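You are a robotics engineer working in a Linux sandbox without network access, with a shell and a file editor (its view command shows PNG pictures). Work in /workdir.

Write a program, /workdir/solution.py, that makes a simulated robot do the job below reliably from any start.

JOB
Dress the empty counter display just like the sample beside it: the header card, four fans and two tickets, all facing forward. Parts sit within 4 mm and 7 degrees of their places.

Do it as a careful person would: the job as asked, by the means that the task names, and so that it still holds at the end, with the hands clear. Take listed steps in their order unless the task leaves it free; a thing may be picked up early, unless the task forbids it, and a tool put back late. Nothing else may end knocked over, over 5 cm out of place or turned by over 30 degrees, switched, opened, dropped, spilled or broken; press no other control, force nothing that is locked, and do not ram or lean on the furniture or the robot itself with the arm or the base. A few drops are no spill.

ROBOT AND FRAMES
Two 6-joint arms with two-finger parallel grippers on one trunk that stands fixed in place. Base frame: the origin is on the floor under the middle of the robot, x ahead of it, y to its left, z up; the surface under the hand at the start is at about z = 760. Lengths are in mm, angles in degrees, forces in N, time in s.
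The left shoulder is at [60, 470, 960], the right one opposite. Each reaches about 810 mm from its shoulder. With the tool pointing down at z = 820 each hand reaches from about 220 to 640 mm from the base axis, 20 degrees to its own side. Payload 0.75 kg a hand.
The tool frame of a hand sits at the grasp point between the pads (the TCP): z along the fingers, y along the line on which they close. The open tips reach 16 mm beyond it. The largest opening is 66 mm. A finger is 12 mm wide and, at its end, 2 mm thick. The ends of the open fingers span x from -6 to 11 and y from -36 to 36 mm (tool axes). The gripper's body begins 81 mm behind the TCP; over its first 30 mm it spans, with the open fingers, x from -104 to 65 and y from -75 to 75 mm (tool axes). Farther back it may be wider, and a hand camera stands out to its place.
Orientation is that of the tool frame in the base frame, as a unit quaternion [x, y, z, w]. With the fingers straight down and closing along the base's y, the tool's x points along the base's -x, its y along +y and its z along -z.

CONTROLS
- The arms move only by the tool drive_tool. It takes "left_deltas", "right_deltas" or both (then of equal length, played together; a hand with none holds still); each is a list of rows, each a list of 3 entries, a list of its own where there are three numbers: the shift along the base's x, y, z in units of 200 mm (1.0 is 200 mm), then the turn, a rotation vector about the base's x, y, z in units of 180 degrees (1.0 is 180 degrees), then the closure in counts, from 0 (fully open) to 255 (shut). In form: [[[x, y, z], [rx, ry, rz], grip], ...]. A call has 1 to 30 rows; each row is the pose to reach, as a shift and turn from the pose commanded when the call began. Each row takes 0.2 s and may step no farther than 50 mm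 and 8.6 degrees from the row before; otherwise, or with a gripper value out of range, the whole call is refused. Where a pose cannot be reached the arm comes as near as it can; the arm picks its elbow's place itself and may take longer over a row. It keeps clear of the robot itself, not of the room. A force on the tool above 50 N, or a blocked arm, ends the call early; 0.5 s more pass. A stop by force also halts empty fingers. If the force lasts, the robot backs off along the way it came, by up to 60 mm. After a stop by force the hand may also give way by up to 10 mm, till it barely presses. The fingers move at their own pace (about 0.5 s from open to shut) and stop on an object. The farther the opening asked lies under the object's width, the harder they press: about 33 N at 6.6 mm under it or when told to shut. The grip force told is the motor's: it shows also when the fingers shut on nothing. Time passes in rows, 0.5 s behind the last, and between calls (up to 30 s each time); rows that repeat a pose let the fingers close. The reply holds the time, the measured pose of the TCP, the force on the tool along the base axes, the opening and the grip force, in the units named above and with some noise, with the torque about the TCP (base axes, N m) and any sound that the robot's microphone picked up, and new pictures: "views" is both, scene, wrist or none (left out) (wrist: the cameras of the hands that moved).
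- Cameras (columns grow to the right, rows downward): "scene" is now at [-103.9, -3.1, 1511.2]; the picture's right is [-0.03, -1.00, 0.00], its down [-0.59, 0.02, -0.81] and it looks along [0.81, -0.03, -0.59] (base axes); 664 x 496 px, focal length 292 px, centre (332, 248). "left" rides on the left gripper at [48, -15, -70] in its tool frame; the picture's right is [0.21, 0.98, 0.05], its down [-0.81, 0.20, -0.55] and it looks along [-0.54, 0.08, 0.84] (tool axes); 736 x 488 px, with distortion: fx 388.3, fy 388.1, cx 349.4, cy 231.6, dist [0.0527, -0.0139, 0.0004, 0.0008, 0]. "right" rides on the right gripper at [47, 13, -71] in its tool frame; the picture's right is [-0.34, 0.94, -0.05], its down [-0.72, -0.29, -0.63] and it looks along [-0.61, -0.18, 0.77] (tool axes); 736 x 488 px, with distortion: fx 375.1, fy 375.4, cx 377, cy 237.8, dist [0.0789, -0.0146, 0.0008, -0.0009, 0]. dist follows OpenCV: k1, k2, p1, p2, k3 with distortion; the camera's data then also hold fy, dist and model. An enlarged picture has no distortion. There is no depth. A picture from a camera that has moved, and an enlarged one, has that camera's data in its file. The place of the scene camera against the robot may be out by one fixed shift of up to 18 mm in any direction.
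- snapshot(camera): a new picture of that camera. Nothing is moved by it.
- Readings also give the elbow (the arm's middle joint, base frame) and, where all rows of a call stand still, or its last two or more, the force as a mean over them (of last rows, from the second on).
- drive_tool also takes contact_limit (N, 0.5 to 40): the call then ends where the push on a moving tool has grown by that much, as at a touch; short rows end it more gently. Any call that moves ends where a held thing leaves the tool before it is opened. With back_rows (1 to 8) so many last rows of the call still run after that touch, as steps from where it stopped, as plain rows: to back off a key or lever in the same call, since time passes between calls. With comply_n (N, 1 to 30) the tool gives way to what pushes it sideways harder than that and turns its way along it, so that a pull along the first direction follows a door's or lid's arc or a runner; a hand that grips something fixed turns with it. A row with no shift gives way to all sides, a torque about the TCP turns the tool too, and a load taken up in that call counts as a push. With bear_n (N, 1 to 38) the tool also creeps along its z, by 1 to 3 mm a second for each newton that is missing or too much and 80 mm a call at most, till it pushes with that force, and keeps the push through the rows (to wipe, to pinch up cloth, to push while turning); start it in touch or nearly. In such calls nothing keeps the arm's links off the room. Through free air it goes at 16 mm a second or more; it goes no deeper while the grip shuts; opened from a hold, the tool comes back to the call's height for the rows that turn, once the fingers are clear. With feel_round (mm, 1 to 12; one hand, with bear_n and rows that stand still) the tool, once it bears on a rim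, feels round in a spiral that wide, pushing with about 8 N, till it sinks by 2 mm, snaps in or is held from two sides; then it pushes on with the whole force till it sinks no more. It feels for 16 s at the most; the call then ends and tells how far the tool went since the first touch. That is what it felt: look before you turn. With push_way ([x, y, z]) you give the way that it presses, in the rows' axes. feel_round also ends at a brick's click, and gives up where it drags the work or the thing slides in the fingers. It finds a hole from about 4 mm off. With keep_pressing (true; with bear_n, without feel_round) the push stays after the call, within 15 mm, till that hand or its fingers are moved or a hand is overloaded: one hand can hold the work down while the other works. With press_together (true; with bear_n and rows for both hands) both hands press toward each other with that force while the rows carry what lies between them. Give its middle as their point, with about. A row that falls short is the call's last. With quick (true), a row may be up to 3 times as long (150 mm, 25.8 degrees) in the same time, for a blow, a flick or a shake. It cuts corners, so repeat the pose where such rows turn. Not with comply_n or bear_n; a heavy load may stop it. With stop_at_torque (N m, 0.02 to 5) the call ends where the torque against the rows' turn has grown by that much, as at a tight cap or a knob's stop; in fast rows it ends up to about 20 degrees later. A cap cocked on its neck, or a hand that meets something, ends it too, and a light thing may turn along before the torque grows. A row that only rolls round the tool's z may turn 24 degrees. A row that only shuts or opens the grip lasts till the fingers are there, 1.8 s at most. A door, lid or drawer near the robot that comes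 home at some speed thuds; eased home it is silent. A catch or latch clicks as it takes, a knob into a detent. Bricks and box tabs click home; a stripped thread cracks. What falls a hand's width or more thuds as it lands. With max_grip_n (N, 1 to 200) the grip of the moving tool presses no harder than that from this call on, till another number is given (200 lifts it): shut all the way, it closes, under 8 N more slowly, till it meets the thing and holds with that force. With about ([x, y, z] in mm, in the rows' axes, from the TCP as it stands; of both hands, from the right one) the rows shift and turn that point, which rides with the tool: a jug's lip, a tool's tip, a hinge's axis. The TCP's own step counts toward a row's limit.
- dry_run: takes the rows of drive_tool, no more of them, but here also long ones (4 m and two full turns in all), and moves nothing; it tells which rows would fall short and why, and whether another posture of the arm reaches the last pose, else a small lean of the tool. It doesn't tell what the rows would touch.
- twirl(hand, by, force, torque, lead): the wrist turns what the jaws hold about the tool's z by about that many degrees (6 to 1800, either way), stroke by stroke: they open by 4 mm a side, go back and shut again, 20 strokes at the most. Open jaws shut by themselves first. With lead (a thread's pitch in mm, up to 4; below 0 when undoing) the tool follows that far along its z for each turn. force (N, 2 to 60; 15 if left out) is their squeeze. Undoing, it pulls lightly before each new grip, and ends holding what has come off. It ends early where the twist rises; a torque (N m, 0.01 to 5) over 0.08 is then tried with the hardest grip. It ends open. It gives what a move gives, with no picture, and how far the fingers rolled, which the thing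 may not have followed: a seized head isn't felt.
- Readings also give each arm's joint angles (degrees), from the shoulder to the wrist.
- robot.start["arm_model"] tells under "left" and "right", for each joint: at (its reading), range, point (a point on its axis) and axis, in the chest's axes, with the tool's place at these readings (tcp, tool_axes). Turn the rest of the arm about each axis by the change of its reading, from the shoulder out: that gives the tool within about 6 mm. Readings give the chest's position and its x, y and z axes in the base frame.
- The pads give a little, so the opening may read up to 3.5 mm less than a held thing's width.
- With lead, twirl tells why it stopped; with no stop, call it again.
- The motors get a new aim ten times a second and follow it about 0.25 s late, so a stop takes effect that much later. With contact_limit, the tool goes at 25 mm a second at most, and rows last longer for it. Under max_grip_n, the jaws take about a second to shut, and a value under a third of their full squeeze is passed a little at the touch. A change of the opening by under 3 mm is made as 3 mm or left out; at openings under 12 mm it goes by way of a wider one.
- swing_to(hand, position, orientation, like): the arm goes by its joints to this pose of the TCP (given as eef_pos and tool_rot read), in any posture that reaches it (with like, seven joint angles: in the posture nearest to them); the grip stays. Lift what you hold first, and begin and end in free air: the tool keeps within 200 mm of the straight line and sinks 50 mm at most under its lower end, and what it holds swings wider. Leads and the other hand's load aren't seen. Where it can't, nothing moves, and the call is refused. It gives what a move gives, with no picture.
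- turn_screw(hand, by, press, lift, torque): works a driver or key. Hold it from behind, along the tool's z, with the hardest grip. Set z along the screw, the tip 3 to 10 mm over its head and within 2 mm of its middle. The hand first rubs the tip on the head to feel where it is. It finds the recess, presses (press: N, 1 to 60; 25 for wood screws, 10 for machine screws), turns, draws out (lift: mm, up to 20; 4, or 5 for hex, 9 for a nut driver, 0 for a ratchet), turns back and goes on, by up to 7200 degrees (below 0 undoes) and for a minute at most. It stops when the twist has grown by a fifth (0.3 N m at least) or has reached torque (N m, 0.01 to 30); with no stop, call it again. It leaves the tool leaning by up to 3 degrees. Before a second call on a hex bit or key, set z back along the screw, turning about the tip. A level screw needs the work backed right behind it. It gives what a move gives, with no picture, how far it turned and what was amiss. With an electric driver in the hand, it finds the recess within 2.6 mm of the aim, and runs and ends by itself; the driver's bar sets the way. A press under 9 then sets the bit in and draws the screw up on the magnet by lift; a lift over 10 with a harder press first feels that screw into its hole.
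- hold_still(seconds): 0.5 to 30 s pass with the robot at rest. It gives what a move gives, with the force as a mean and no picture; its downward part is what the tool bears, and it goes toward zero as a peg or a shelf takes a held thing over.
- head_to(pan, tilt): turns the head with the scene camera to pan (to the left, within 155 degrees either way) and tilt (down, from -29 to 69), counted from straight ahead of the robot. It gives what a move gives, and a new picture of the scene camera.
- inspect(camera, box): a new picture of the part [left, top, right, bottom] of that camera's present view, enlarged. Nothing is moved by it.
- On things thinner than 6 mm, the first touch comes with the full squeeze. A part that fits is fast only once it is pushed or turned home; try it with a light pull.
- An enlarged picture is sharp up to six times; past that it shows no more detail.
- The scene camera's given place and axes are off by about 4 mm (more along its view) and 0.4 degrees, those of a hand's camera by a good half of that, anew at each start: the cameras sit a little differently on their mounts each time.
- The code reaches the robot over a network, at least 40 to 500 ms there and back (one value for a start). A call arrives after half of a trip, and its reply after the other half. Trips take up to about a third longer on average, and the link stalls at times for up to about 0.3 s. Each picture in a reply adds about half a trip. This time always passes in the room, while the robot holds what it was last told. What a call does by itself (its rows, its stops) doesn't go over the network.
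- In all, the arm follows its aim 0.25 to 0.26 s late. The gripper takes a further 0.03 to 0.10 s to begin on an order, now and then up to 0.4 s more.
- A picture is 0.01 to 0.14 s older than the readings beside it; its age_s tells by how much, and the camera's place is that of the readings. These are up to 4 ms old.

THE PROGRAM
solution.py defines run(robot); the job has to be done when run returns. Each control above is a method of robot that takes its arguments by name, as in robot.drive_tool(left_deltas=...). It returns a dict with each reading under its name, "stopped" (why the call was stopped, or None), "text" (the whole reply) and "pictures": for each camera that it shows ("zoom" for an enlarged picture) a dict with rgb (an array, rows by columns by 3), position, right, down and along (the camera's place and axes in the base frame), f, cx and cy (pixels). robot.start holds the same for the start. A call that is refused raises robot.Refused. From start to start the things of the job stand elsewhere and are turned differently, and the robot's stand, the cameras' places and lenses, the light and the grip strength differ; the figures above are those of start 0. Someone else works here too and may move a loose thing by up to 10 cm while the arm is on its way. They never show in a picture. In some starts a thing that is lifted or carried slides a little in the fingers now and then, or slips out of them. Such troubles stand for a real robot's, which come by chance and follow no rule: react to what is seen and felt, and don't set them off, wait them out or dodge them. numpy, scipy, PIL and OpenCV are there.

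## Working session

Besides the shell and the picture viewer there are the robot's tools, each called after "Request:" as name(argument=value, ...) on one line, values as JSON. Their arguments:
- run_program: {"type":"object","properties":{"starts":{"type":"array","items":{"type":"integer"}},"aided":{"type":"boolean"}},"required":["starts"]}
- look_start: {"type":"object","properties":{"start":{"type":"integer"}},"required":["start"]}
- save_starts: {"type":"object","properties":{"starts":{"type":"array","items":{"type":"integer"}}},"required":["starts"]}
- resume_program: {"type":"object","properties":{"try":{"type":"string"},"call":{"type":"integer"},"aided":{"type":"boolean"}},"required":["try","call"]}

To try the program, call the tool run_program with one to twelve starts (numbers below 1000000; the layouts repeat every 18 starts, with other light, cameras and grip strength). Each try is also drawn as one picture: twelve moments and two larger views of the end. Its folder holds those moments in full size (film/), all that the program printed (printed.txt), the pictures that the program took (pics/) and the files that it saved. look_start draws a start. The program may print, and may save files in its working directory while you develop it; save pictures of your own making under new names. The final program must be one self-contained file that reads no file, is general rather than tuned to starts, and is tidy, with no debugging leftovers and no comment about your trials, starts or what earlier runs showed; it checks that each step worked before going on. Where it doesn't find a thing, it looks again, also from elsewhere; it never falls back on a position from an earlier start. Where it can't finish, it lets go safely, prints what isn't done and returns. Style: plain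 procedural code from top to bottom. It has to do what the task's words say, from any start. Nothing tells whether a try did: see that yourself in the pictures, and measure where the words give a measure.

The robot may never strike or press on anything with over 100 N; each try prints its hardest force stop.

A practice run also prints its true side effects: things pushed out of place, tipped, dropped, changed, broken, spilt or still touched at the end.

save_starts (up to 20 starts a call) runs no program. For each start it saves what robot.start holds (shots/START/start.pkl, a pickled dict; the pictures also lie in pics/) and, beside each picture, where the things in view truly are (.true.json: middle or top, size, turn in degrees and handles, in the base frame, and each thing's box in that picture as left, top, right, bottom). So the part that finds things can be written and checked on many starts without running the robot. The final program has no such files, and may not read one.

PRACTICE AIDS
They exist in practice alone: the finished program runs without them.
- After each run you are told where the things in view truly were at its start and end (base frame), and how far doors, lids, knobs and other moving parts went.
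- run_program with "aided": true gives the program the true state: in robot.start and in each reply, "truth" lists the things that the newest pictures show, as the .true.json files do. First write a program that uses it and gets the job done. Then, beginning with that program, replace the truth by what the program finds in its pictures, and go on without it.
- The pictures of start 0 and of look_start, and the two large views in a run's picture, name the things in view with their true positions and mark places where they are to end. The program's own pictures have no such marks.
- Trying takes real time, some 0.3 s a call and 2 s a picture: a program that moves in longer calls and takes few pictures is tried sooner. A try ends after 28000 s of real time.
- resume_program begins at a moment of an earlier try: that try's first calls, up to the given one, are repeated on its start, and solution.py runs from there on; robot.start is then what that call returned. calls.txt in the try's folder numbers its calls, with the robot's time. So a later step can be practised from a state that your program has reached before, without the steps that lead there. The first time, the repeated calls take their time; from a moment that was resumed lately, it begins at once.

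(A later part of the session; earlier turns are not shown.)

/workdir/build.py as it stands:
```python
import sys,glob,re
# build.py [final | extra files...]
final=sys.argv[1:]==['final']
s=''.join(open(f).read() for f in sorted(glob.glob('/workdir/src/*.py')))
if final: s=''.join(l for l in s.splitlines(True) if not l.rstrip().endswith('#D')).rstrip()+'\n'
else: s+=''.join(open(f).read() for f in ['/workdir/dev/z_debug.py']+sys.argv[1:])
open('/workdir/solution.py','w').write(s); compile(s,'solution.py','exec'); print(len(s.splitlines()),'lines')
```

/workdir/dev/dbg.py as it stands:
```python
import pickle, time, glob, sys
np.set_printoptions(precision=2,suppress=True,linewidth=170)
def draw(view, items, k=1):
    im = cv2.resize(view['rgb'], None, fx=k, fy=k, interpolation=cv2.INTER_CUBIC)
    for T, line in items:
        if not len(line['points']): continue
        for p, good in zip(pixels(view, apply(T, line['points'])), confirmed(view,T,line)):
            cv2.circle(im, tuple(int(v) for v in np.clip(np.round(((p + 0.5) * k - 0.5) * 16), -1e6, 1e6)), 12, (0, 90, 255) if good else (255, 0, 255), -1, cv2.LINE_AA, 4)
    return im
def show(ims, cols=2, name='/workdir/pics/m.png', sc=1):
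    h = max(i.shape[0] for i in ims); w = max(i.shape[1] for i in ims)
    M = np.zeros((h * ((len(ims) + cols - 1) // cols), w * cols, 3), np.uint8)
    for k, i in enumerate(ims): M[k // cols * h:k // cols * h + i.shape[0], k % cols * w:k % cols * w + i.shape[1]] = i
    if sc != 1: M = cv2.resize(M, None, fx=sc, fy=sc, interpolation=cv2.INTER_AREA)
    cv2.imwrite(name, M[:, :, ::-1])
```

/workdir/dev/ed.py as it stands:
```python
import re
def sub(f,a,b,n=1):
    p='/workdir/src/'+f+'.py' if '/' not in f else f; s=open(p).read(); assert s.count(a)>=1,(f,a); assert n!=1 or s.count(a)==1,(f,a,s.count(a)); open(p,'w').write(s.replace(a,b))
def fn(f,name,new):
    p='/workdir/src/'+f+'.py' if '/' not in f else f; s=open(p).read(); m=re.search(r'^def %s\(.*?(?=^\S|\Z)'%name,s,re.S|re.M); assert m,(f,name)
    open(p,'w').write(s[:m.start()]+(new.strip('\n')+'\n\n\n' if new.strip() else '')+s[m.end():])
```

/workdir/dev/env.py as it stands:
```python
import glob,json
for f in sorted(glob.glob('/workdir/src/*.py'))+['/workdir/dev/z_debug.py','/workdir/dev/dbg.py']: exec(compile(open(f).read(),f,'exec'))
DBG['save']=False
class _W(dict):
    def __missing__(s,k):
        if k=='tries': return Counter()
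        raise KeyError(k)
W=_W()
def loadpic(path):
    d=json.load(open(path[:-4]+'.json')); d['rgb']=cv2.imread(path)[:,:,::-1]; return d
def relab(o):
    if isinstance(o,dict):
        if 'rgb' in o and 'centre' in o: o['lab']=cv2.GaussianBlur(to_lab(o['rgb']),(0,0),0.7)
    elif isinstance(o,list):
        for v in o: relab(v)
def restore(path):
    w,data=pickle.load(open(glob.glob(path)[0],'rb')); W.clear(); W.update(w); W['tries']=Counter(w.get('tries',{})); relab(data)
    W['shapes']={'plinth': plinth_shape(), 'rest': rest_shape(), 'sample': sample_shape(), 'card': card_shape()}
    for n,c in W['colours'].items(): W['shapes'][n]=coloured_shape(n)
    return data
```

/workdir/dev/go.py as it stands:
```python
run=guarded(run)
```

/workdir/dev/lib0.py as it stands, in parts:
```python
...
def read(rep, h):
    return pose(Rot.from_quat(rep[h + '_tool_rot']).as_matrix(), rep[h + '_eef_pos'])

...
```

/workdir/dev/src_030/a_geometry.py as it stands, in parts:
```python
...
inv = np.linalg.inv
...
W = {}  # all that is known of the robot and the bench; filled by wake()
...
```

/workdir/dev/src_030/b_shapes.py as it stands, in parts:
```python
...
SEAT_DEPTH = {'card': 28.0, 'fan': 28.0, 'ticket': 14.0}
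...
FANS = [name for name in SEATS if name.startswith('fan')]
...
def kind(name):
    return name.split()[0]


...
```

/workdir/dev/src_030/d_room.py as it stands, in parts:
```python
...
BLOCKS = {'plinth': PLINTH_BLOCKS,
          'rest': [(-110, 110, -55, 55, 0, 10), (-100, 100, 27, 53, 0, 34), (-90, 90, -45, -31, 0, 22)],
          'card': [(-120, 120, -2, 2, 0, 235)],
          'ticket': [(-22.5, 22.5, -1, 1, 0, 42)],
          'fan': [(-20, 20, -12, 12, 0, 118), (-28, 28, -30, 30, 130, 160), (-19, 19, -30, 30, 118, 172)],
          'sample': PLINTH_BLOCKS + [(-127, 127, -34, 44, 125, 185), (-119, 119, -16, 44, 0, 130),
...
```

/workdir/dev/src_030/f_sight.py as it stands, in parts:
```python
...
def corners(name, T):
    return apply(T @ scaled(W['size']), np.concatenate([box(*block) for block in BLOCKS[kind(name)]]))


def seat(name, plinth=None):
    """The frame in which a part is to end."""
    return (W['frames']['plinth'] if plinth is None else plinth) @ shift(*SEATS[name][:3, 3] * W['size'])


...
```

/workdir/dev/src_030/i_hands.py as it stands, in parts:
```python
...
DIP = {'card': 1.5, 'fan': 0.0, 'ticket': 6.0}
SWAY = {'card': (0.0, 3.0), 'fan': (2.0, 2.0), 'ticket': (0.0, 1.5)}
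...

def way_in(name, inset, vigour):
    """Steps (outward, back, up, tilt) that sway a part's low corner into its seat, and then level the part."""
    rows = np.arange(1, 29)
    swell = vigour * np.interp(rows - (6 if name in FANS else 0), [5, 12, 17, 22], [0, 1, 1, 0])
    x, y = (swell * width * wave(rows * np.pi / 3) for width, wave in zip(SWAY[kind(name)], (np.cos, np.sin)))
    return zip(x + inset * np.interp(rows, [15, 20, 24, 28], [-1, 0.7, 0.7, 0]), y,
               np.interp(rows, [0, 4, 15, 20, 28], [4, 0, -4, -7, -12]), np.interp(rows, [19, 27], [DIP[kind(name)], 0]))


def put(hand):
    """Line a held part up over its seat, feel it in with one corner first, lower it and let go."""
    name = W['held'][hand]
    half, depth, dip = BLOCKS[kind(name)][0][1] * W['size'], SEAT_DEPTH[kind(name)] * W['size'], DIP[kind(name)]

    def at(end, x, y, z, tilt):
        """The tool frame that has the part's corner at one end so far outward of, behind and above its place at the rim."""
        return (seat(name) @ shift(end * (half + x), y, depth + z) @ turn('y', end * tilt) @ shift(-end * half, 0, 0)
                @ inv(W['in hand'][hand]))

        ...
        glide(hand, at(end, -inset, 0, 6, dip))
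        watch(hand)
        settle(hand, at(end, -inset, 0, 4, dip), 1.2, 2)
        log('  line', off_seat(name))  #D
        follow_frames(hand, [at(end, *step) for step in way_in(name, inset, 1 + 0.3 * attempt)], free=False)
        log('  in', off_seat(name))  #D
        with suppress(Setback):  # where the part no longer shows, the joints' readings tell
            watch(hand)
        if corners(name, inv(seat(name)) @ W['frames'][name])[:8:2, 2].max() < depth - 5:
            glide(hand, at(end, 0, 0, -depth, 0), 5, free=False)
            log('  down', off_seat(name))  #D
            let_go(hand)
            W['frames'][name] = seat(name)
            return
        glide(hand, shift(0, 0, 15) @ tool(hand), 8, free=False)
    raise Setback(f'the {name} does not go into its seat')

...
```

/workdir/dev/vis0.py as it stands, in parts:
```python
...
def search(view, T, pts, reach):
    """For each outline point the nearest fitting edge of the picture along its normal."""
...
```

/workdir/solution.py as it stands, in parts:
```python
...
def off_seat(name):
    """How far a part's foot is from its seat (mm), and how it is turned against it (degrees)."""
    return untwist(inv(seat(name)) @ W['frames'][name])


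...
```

```bash
cd /workdir && dev/lg 030_start247 'near|track|viewpoint|access|meeting' | grep -n "" | awk -F: '$1<75' | cut -c1-150; dev/lg 030_start247 | grep -E "PICK|MISSING|SETBACK|STOCK" | cut -c1-170
```

```text
1: 131 #17 STOCK {}
2: 131 #17 PICK ticket 1 6.0 right 12,32/-60v 0
3: 158 #17 fit r/t1 0.71(34) r/rt 0.67(330) | t1 0.70 rt 0.59
4: 158 #18 before [6.25 2.84 -13.24 -0.31 -0.45 0.99]
5: 160 #18 fit r/t1 0.73(33) r/rt 0.71(312) | t1 0.72 rt 0.67
6: 160 #19 before [0.67 -1.64 -0.08 0.03 -0.16 -0.05]
7: 162 #19 at [-0.28 -1.18 -0.11 -0.11 0.03 -0.15]
8: 163 #19 shut 1.0 2.0
9: 165 #19 fit r/t1 1.00(29) s/t1 0.98(63) | t1 0.98
10: 165 #20 hold right ticket 1 1.2 [-0.33 -0.46 0.66 2.19 -0.58 1. ]
11: 165 #20 PASS ticket 1 5.8 13,32/-59v -12,32/30v
12: 173 #20 fit r/t1 0.97(31) s/t1 1.00(73) | t1 0.98
13: 173 #21 hold right ticket 1 1.2 [0.01 -0.1 0.07 0.16 0.31 0.1 ]
14: 181 #21 fit l/t1 0.83(58) | t1 0.76
15: 181 #22 before [6.86 -33.81 -13.92 -0.05 0.45 -0.57]
16: 182 #22 fit l/t1 0.85(67) | t1 0.78
17: 182 #23 before [1.65 -0.34 0.08 -0.2 0.14 0.11]
18: 184 #23 at [-0.29 -0.31 -0.97 0. 0.29 0.01]
19: 186 #23 shut 1.5 2.0
20: 195 #23 fit l/t1 0.84(55) s/t1 0.99(70) | t1 0.87
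21: 195 #24 hold left ticket 1 1.5 [-0.3 0.03 0.07 -0.85 -0.31 0.05]
22: 206 #24 fit l/ph 0.86(1115) l/t1 1.00(38) r/ph 0.87(1405) r/t1 0.93(28) s/ph 0.99(1878) s/t1 0.98(55) | ph 0.84 t1 0.97
23: 206 #25 watch [2.6 -12.91 44.35 0.23 -6.46 -0.84] [0.21 -0.4 -1.44 0.22 0.03 0.81]
24: 210 #25 fit l/ph 0.82(991) l/t1 0.55(38) r/ph 0.88(1375) r/t1 0.82(28) s/ph 0.99(1890) s/t1 0.96(55) | ph 0.82 t1 0.70
25: 210 #26 watch [2.29 0.52 23.04 0.21 -6.1 -0.06] [0. -0.07 0.18 0.11 0.07 0.13]
26: 214 #26 line [1.57 -1.59 18.11 -0.25 -5.86 -0.22]
27: 220 #26 in [0.32 -0.09 3.64 0.15 0.09 0.15]
28: 220 #26 fit l/ph 0.82(711) l/t1 0.92(12) r/ph 0.88(1354) r/t1 0.94(16) s/ph 0.98(1820) s/t1 0.97(34) | ph 0.81 t1 0.92
29: 220 #27 watch [0.04 0.35 4.2 0.1 1.26 0.37] [-0.31 0.02 -0.04 0.18 1.4 -0.15]
30: 223 #27 down [-0.43 0.47 0.56 -0.18 -0.36 0.91]
31: 240 #27 fit s/ph 0.99(2221) s/t1 1.00(48) | ph 0.95 t1 1.00
32: 240 #28 fit s/rt 0.88(532) s/cd 0.96(1090) s/t2 1.00(45) | rt 0.86 cd 0.91 t2 1.00
33: 240 #29 fit s/f1 0.81(433) | f1 0.72
34: 240 #30 fit s/f2 0.94(382) | f2 0.86
35: 240 #31 fit s/f3 0.89(421) | f3 0.83
36: 240 #32 fit s/f4 0.84(464) | f4 0.72
37: 240 #33 STOCK {'t1': ((0.7), (0.7))}
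38: 240 #33 PICK ticket 2 3.2 right 0,32/-20^ 2
39: 252 #33 fit r/t2 0.96(56) r/rt 0.51(93) | t2 0.96 rt 0.51
40: 252 #34 before [-5.3 -15.51 -9.04 0.89 -0.24 0.53]
41: 254 #34 fit r/t2 0.98(60) r/rt 0.52(195) | t2 0.98 rt 0.52
42: 254 #35 before [-1.57 1.93 -0.62 -0.04 -0.13 0.14]
43: 257 #35 at [0.18 -0.15 0.54 -0.03 0.18 0.02]
44: 258 #35 shut 1.4 2.0
45: 260 #35 fit r/t2 0.86(42) s/t2 0.96(50) | t2 0.91
46: 260 #36 hold right ticket 2 1.4 [0.19 -0.02 0.44 -0.13 -0.36 1.01]
47: 275 #36 fit r/ph 0.90(895) r/t2 0.74(42) l/ph 0.91(1662) l/t2 0.83(35) s/ph 0.99(1383) s/t2 1.00(52) | ph 0.87 t2 0.86
48: 275 #37 watch [-2.71 -14.41 38.6 0.01 5.63 0.26] [0.23 0.12 -0.35 0.05 0.4 0.11]
49: 279 #37 fit r/ph 0.91(844) r/t2 0.76(42) l/ph 0.89(1685) l/t2 0.97(33) s/ph 0.99(1381) s/t2 1.00(52) | ph 0.85 t2 0.90
50: 279 #38 watch [-1.58 0.1 22.85 0.22 5.41 -0.21] [0.08 -0.03 -0.06 -0.34 -0.41 0.23]
51: 281 #38 line [-1.92 -0.41 20.33 -0.26 5.98 0.03]
52: 288 #38 in [0.09 5.73 5.34 0.75 0.14 -0.41]
53: 288 #38 fit r/ph 0.87(835) r/t2 0.90(42) l/ph 0.90(1647) l/t2 0.76(17) s/ph 0.98(1305) s/t2 1.00(27) | ph 0.85 t2 0.89
54: 288 #39 watch [0.54 5.35 5.48 0.33 0.62 -0.93] [-0.13 -0.27 0.18 0.25 0.74 0.69]
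55: 291 #39 down [2.51 5.13 2.27 0.54 0.16 -0.33]
56: 310 #39 fit s/ph 0.99(2163) s/t1 0.96(48) s/t2 0.27(49) | ph 0.95 t1 0.95 t2 0.19
57: 310 #40 MISSING ['ticket 2']
58: 310 #40 fit s/rt 0.86(551) s/cd 0.97(1093) | rt 0.85 cd 0.91
59: 310 #41 fit s/f1 0.79(440) | f1 0.72
60: 310 #42 fit s/f2 0.93(382) | f2 0.85
61: 310 #43 fit s/f3 0.89(421) | f3 0.83
62: 310 #44 fit s/f4 0.83(464) | f4 0.73
63: 310 #45 fit s/t2 0.60(72) | t2 0.42
64: 310 #46 fit s/t2 0.59(78) | t2 0.37
65: 310 #47 fit s/t2 0.33(55) | t2 0.21
66: 310 #48 fit s/t2 0.52(77) | t2 0.30
67: 310 #49 STOCK {'t1': ((0.1), (0.3))}
68: 310 #49 PICK ticket 2 5.9 right 12,32/-10^ 0
69: 330 #49 fit r/t2 0.08(49) | t2 0.07
70: 330 #50 SETBACK the ticket 2 is not where it was
71: 338 #50 fit s/ph 0.99(2044) s/t1 0.94(48) | ph 0.96 t1 0.92
72: 338 #51 fit s/rt 0.85(564) s/cd 0.96(1094) | rt 0.84 cd 0.91
73: 338 #52 fit s/f1 0.82(428) | f1 0.73
74: 338 #53 fit s/f2 0.93(381) | f2 0.84
 131 #17 STOCK {}
 131 #17 PICK ticket 1 6.0 right 12,32/-60v 0
 240 #33 STOCK {'t1': ((0.7), (0.7))}
 240 #33 PICK ticket 2 3.2 right 0,32/-20^ 2
 310 #40 MISSING ['ticket 2']
 310 #49 STOCK {'t1': ((0.1), (0.3))}
 310 #49 PICK ticket 2 5.9 right 12,32/-10^ 0
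 330 #50 SETBACK the ticket 2 is not where it was
 338 #57 MISSING ['ticket 2']
 338 #59 STOCK {'t1': ((0.1), (0.2))}
 338 #59 PICK ticket 2 6.6 right 12,32/-10^ 5
 356 #60 SETBACK the ticket 2 is not where it was
 364 #67 MISSING ['ticket 2']
 364 #69 STOCK {'t1': ((0.2), (0.3))}
 364 #69 PICK card 13.0 right 50,213/-45^ 0
 501 #90 STOCK {'cd': ((1.0), (1.9)), 't1': ((0.2), (0.2))}
 501 #90 PICK fan 1 6.0 left A95/10v 0
 635 #109 STOCK {'f1': ((1.5), (0.9)), 'cd': ((0.9), (1.9)), 't1': ((0.1), (0.2))}
 635 #109 PICK fan 3 6.6 right A95/-10^ 0
 780 #127 STOCK {'f1': ((1.6), (0.8)), 'f3': ((1.6), (0.7)), 'cd': ((0.9), (1.9)), 't1': ((0.0), (0.3))}
 780 #127 PICK fan 2 8.4 left A95/-10^ 0
 939 #147 STOCK {'f1': ((1.4), (1.6)), 'f2': ((0.3), (0.8)), 'f3': ((1.4), (0.7)), 'cd': ((0.9), (1.9)), 't1': ((0.1), (0.2))}
 939 #147 PICK fan 4 4.2 left A60/50v 0
1044 #159 STOCK {'f1': ((1.5), (1.6)), 'f2': ((0.9), (0.7)), 'f3': ((1.5), (0.8)), 'f4': ((0.7), (0.9)), 'cd': ((0.8), (1.9)), 't1': ((0.1), (0.2))}
```

View /workdir/runs/030_start247/film.png

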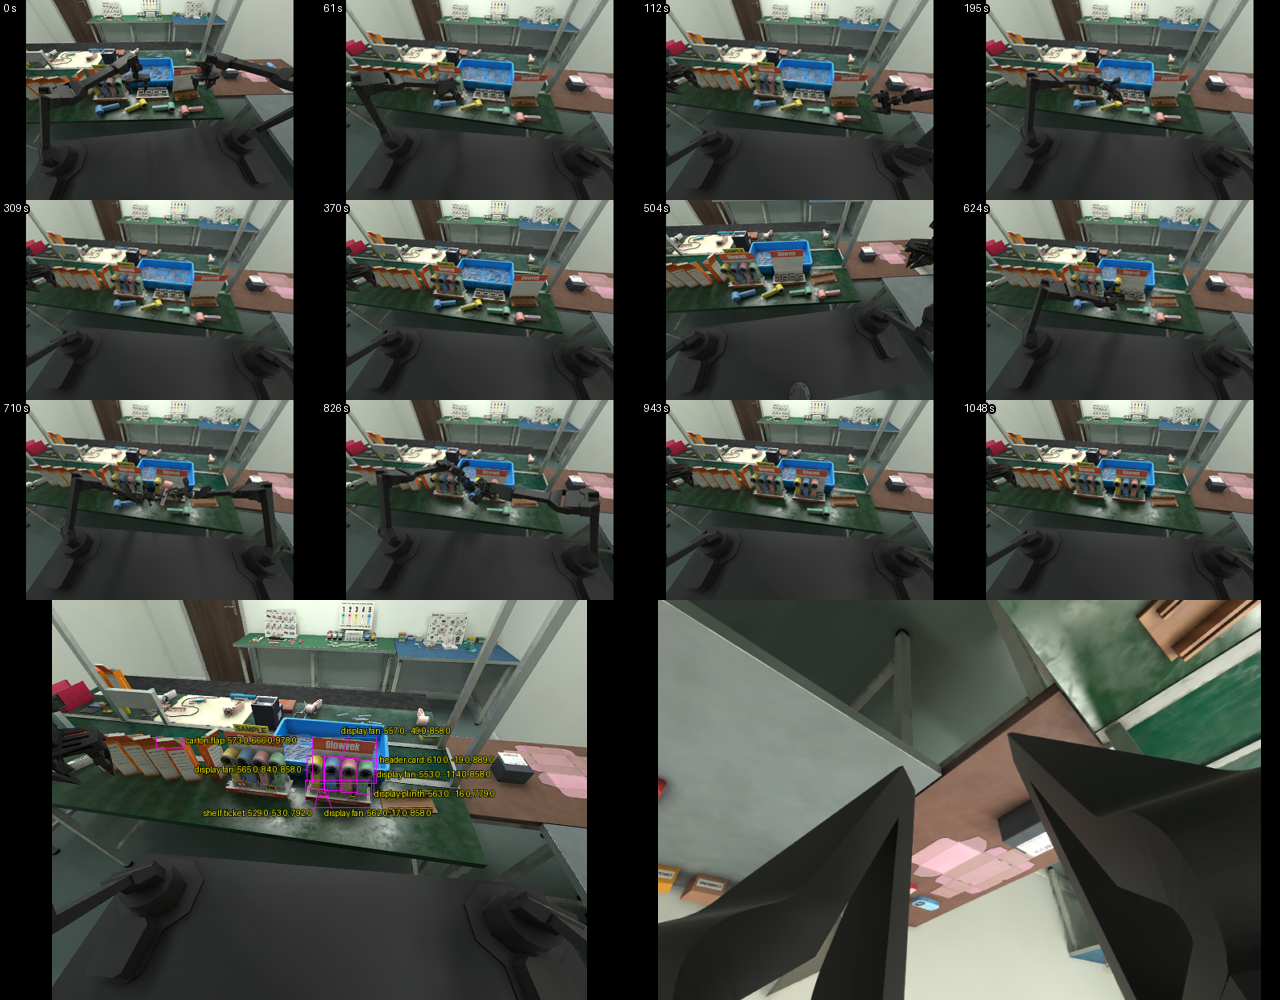

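```bash
cd /workdir && python3 - <<'E'
exec(open('/workdir/dev/ed.py').read())
fn('i_hands','way_in','''def way_in(name, inset, vigour):
    """Steps (outward, back, up, tilt) that sway a part's low corner into its seat, and then level the part.

    The sway leans to the front, since a soft arm that presses down skids away from its shoulder.
    """
    rows, (along, across) = np.arange(1, 29), SWAY[kind(name)]
    swell, phase = vigour * np.interp(rows - (6 if name in FANS else 0), [5, 12, 17, 22], [0, 1, 1, 0]), rows * np.pi / 3
    return zip(swell * along * np.cos(phase) + inset * np.interp(rows, [15, 20, 24, 28], [-1, 0.7, 0.7, 0]),
               swell * across * (np.sin(phase) - 0.3),
               np.interp(rows, [0, 4, 15, 20, 28], [4, 0, -4, -7, -12]),
               np.interp(rows, [19, 27], [DIP[kind(name)], 0]))


def has_entered(name):
    """Whether a part's foot is well below the rim of its seat, and between the walls rather than beside them."""
    foot = corners(name, inv(seat(name)) @ W['frames'][name])[:8:2]
    return foot[:, 2].max() < SEAT_DEPTH[kind(name)] * W['size'] - 5 and abs(foot[:, 1].mean()) < BLOCKS[kind(name)][0][3] + 2.2
''')
sub('i_hands',"if corners(name, inv(seat(name)) @ W['frames'][name])[:8:2, 2].max() < depth - 5:","if has_entered(name):")
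E
cat > dev/st.py <<'E'
import glob,re,sys,numpy as np
np.set_printoptions(precision=1,suppress=True,linewidth=200)
rows=[]
for f in sorted(glob.glob(f'/workdir/runs/{sys.argv[1]}_start*/dbg.txt')):
    name=None;n=0;hand=None;vin=None;w=None; tag=f.split('/')[-2]; part=None
    for l in open(f):
        m=re.search(r'#\d+ hold (\w+) (\w+)',l)
        if m: hand,name=m[1],m[2]; n=0;vin=None
        m=re.search(r'PICK (\w+ ?\d?)',l)
        if m: part=m[1]
        if 'STOP' in l: print(tag,part,l[22:130].strip())
        if 'TIGHT' in l and float(l.split()[-1])<1: print(tag,part,l[11:].strip())
        g=lambda: np.array(l[l.index('[')+1:l.index(']')].split(),float)
        if re.search(r'#\d+\s+line \[',l):
            if vin is not None: print(' again',tag,name,hand,line[:3],vin[:3],w)
            line=g()
        if re.search(r'#\d+\s+in \[',l): vin=g(); w=None; n+=1
        if re.search(r'#\d+\s+watch \[',l) and w is None: w=g()
        if re.search(r'#\d+\s+down \[',l): rows.append((name,n,g()[2],(vin if w is None else w)[1])); vin=None
for k in ('fan','ticket','card'):
    r=[x for x in rows if x[0]==k]
    print(k,len(r),'attempts',np.bincount([x[1] for x in r]),'z',np.sort([x[2] for x in r])[-5:],'y',np.sort([x[3] for x in r])[[0,1,-2,-1]])
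E
python3 dev/st.py 030; dev/sb 030_start222 5 0; dev/sb 030_start255 4 0; grep -n "def corners" -A6 src/*.py
```

```text
 again 030_start222 fan left [ 0.7 -0.  32.8] [ 1.5  1.1 23.6] [ 1.3  1.1 23.7  0.6 -0.4 -0.1]
030_start228 None None ['left hand out of reach, approached as far as the arm can: row 1 (row 1: joint 5 at its end (1 is at
 again 030_start228 fan left [-0.3 -0.2 30.2] [ 1.6  2.9 24.8] [ 1.   0.9 25.   0.1  0.   0.5]
030_start234 fan 1 P stopped in row 5 (left hand): the held thing left the tool; the commanded pose is now the measured one []
 again 030_start238 ticket left [-2.5 -0.1 20.4] [ 4.8  4.1 13.6] [ 5.3  3.8 14.   0.1 -1.4  0.8]
030_start241 None None ['right hand out of reach, approached as far as the arm can: row 1 (row 1: joint 5 at its end (1 is at
030_start241 fan 3 P stopped in row 1 (left hand): the held thing left the tool; the commanded pose is now the measured one []
 again 030_start245 card right [-3.1  1.6 35.3] [-4.4  2.4 29.3] [ 6.5  1.2 22.4 -0.1 -1.2 -0.1]
 again 030_start245 fan left [-0.8 -1.6 27.7] [ 1.9  2.6 23.8] [ 1.7  1.5 23.9  0.1  0.1 -0.4]
030_start245 fan 4 OP stopped in row 8 (left hand): the held thing left the tool; the commanded pose is now the measured one []
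 again 030_start247 fan left [-0.4 -1.  31.9] [ 1.   2.9 24.5] [ 1.   1.8 25.1  0.2 -0.1 -0.2]
 again 030_start251 fan left [-2.2 -0.1 28.9] [ 3.4  3.2 26.5] [ 3.3  3.1 26.7  0.5 -0.6 -0.1]
 again 030_start251 fan left [-0.5 -0.2 32.4] [ 2.8  2.5 24.5] [ 0.9  0.8 24.9 -1.4  0.9  0.2]
 again 030_start251 fan left [-0.2  0.3 32.1] [ 0.8  5.2 26.6] [ 0.8  0.3 26.6 -1.3  0.1  0.4]
 again 030_start255 card right [-2.6 -0.4 38.3] [-5.5  2.3 34. ] [-2.7  2.  30.9 -0.1  0.1 -0.1]
 again 030_start263 card right [-2.8  2.9 34.1] [-3.8  1.6 28.3] [ 1.5 -0.5 26.2 -0.3 -0.  -0.3]
 again 030_start263 ticket left [ 1.9 -0.3 20.4] [ 3.9  4.4 12.9] [ 3.5  4.5 13.3  0.5 -0.1  0.2]
fan 48 attempts [ 0 42  5  1] z [2.  2.2 2.9 3.5 4. ] y [-1.3 -1.2  1.   1.2]
ticket 24 attempts [ 0 22  2] z [1.6 1.9 2.3 2.8 3. ] y [-0.3 -0.2  0.7  5.3]
card 12 attempts [0 9 3] z [1.3 1.4 1.7 2.5 2.9] y [-1.9 -0.3  0.8  0.8]
 684 #94 shut 40.3 41.0
 694 #94 fit l/f4 0.68(406) s/f4 0.90(208) | f4 0.75
 694 #95 hold left fan 4 40.3 [-0.19 -0.43 0.42 0.23 0.83 0.18]
 705 #95 fit l/f4 0.66(364) r/ph 0.60(550) r/f4 0.95(145) s/f4 0.72(58) | f4 0.63 ph 0.55
 705 #96 watch [16.76 -22.24 62.29 1.11 -0.09 -0.27] [0.12 -0.25 -0.29 0.21 -1.07 0.33]
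 705 #96 SETBACK the fan 4 is not seen over its seat
 414 #59 hold left fan 2 25.2 [0.17 -0.23 0.47 0.48 -0.08 -0.39]
 414 #59 PASS fan 2 3.1 A59/-20^ A95/0v
 423 #59 fit l/f2 0.35(279) s/f2 0.22(459) | f2 0.21
 423 #60 hold left fan 2 25.2 [1.23 -0.35 3.51 0.04 -25.9 0.37]
 423 #60 SETBACK the fan 2 has slipped
src/f_sight.py:13:def corners(name, T):
src/f_sight.py-14-    return apply(T @ scaled(W['size']), np.concatenate([box(*block) for block in BLOCKS[kind(name)]]))
src/f_sight.py-15-
src/f_sight.py-16-
src/f_sight.py-17-def seat(name, plinth=None):
src/f_sight.py-18-    """The frame in which a part is to end."""
src/f_sight.py-19-    return (W['frames']['plinth'] if plinth is None else plinth) @ shift(*SEATS[name][:3, 3] * W['size'])
```

```bash
cd /workdir && python3 build.py dev/go.py && cp solution.py dev/sol_031.py && cd dev && cat > t61.py <<'E'
exec(open('env.py').read())
np.set_printoptions(precision=1,suppress=True,linewidth=200)
for k in (26,27,38,39):
    try: d=restore(f'../runs/030_start247/k{k:03d}_watch.pkl')
    except Exception as e: continue
    n=W['held'][d[0]]; print(k,n,off_seat(n),has_entered(n))
print(np.array(list(way_in('ticket 1',2.5,1))).T)
E
python3 t61.py
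```

```text
1986 lines
26 ticket 1 [ 0.3 -0.1  3.6  0.1  0.1  0.2] True
38 ticket 2 [ 0.1  5.7  5.3  0.7  0.1 -0.4] False
[[ -2.5  -2.5  -2.5  -2.5  -2.5  -2.5  -2.5  -2.5  -2.5  -2.5  -2.5  -2.5  -2.5  -2.5  -2.5  -1.7  -0.8   0.1   0.9   1.8   1.8   1.8   1.8   1.8   1.3   0.9   0.4   0. ]
 [  0.    0.   -0.   -0.   -0.   -0.1   0.2   0.4  -0.3  -1.2  -1.5  -0.5   0.8   0.8  -0.4  -1.7  -1.7  -0.4   0.5   0.3  -0.1  -0.   -0.   -0.    0.    0.   -0.   -0. ]
 [  3.    2.    1.    0.   -0.4  -0.7  -1.1  -1.5  -1.8  -2.2  -2.5  -2.9  -3.3  -3.6  -4.   -4.6  -5.2  -5.8  -6.4  -7.   -7.6  -8.2  -8.9  -9.5 -10.1 -10.8 -11.4 -12. ]
 [  6.    6.    6.    6.    6.    6.    6.    6.    6.    6.    6.    6.    6.    6.    6.    6.    6.    6.    6.    5.2   4.5   3.8   3.    2.2   1.5   0.8   0.    0. ]]
```

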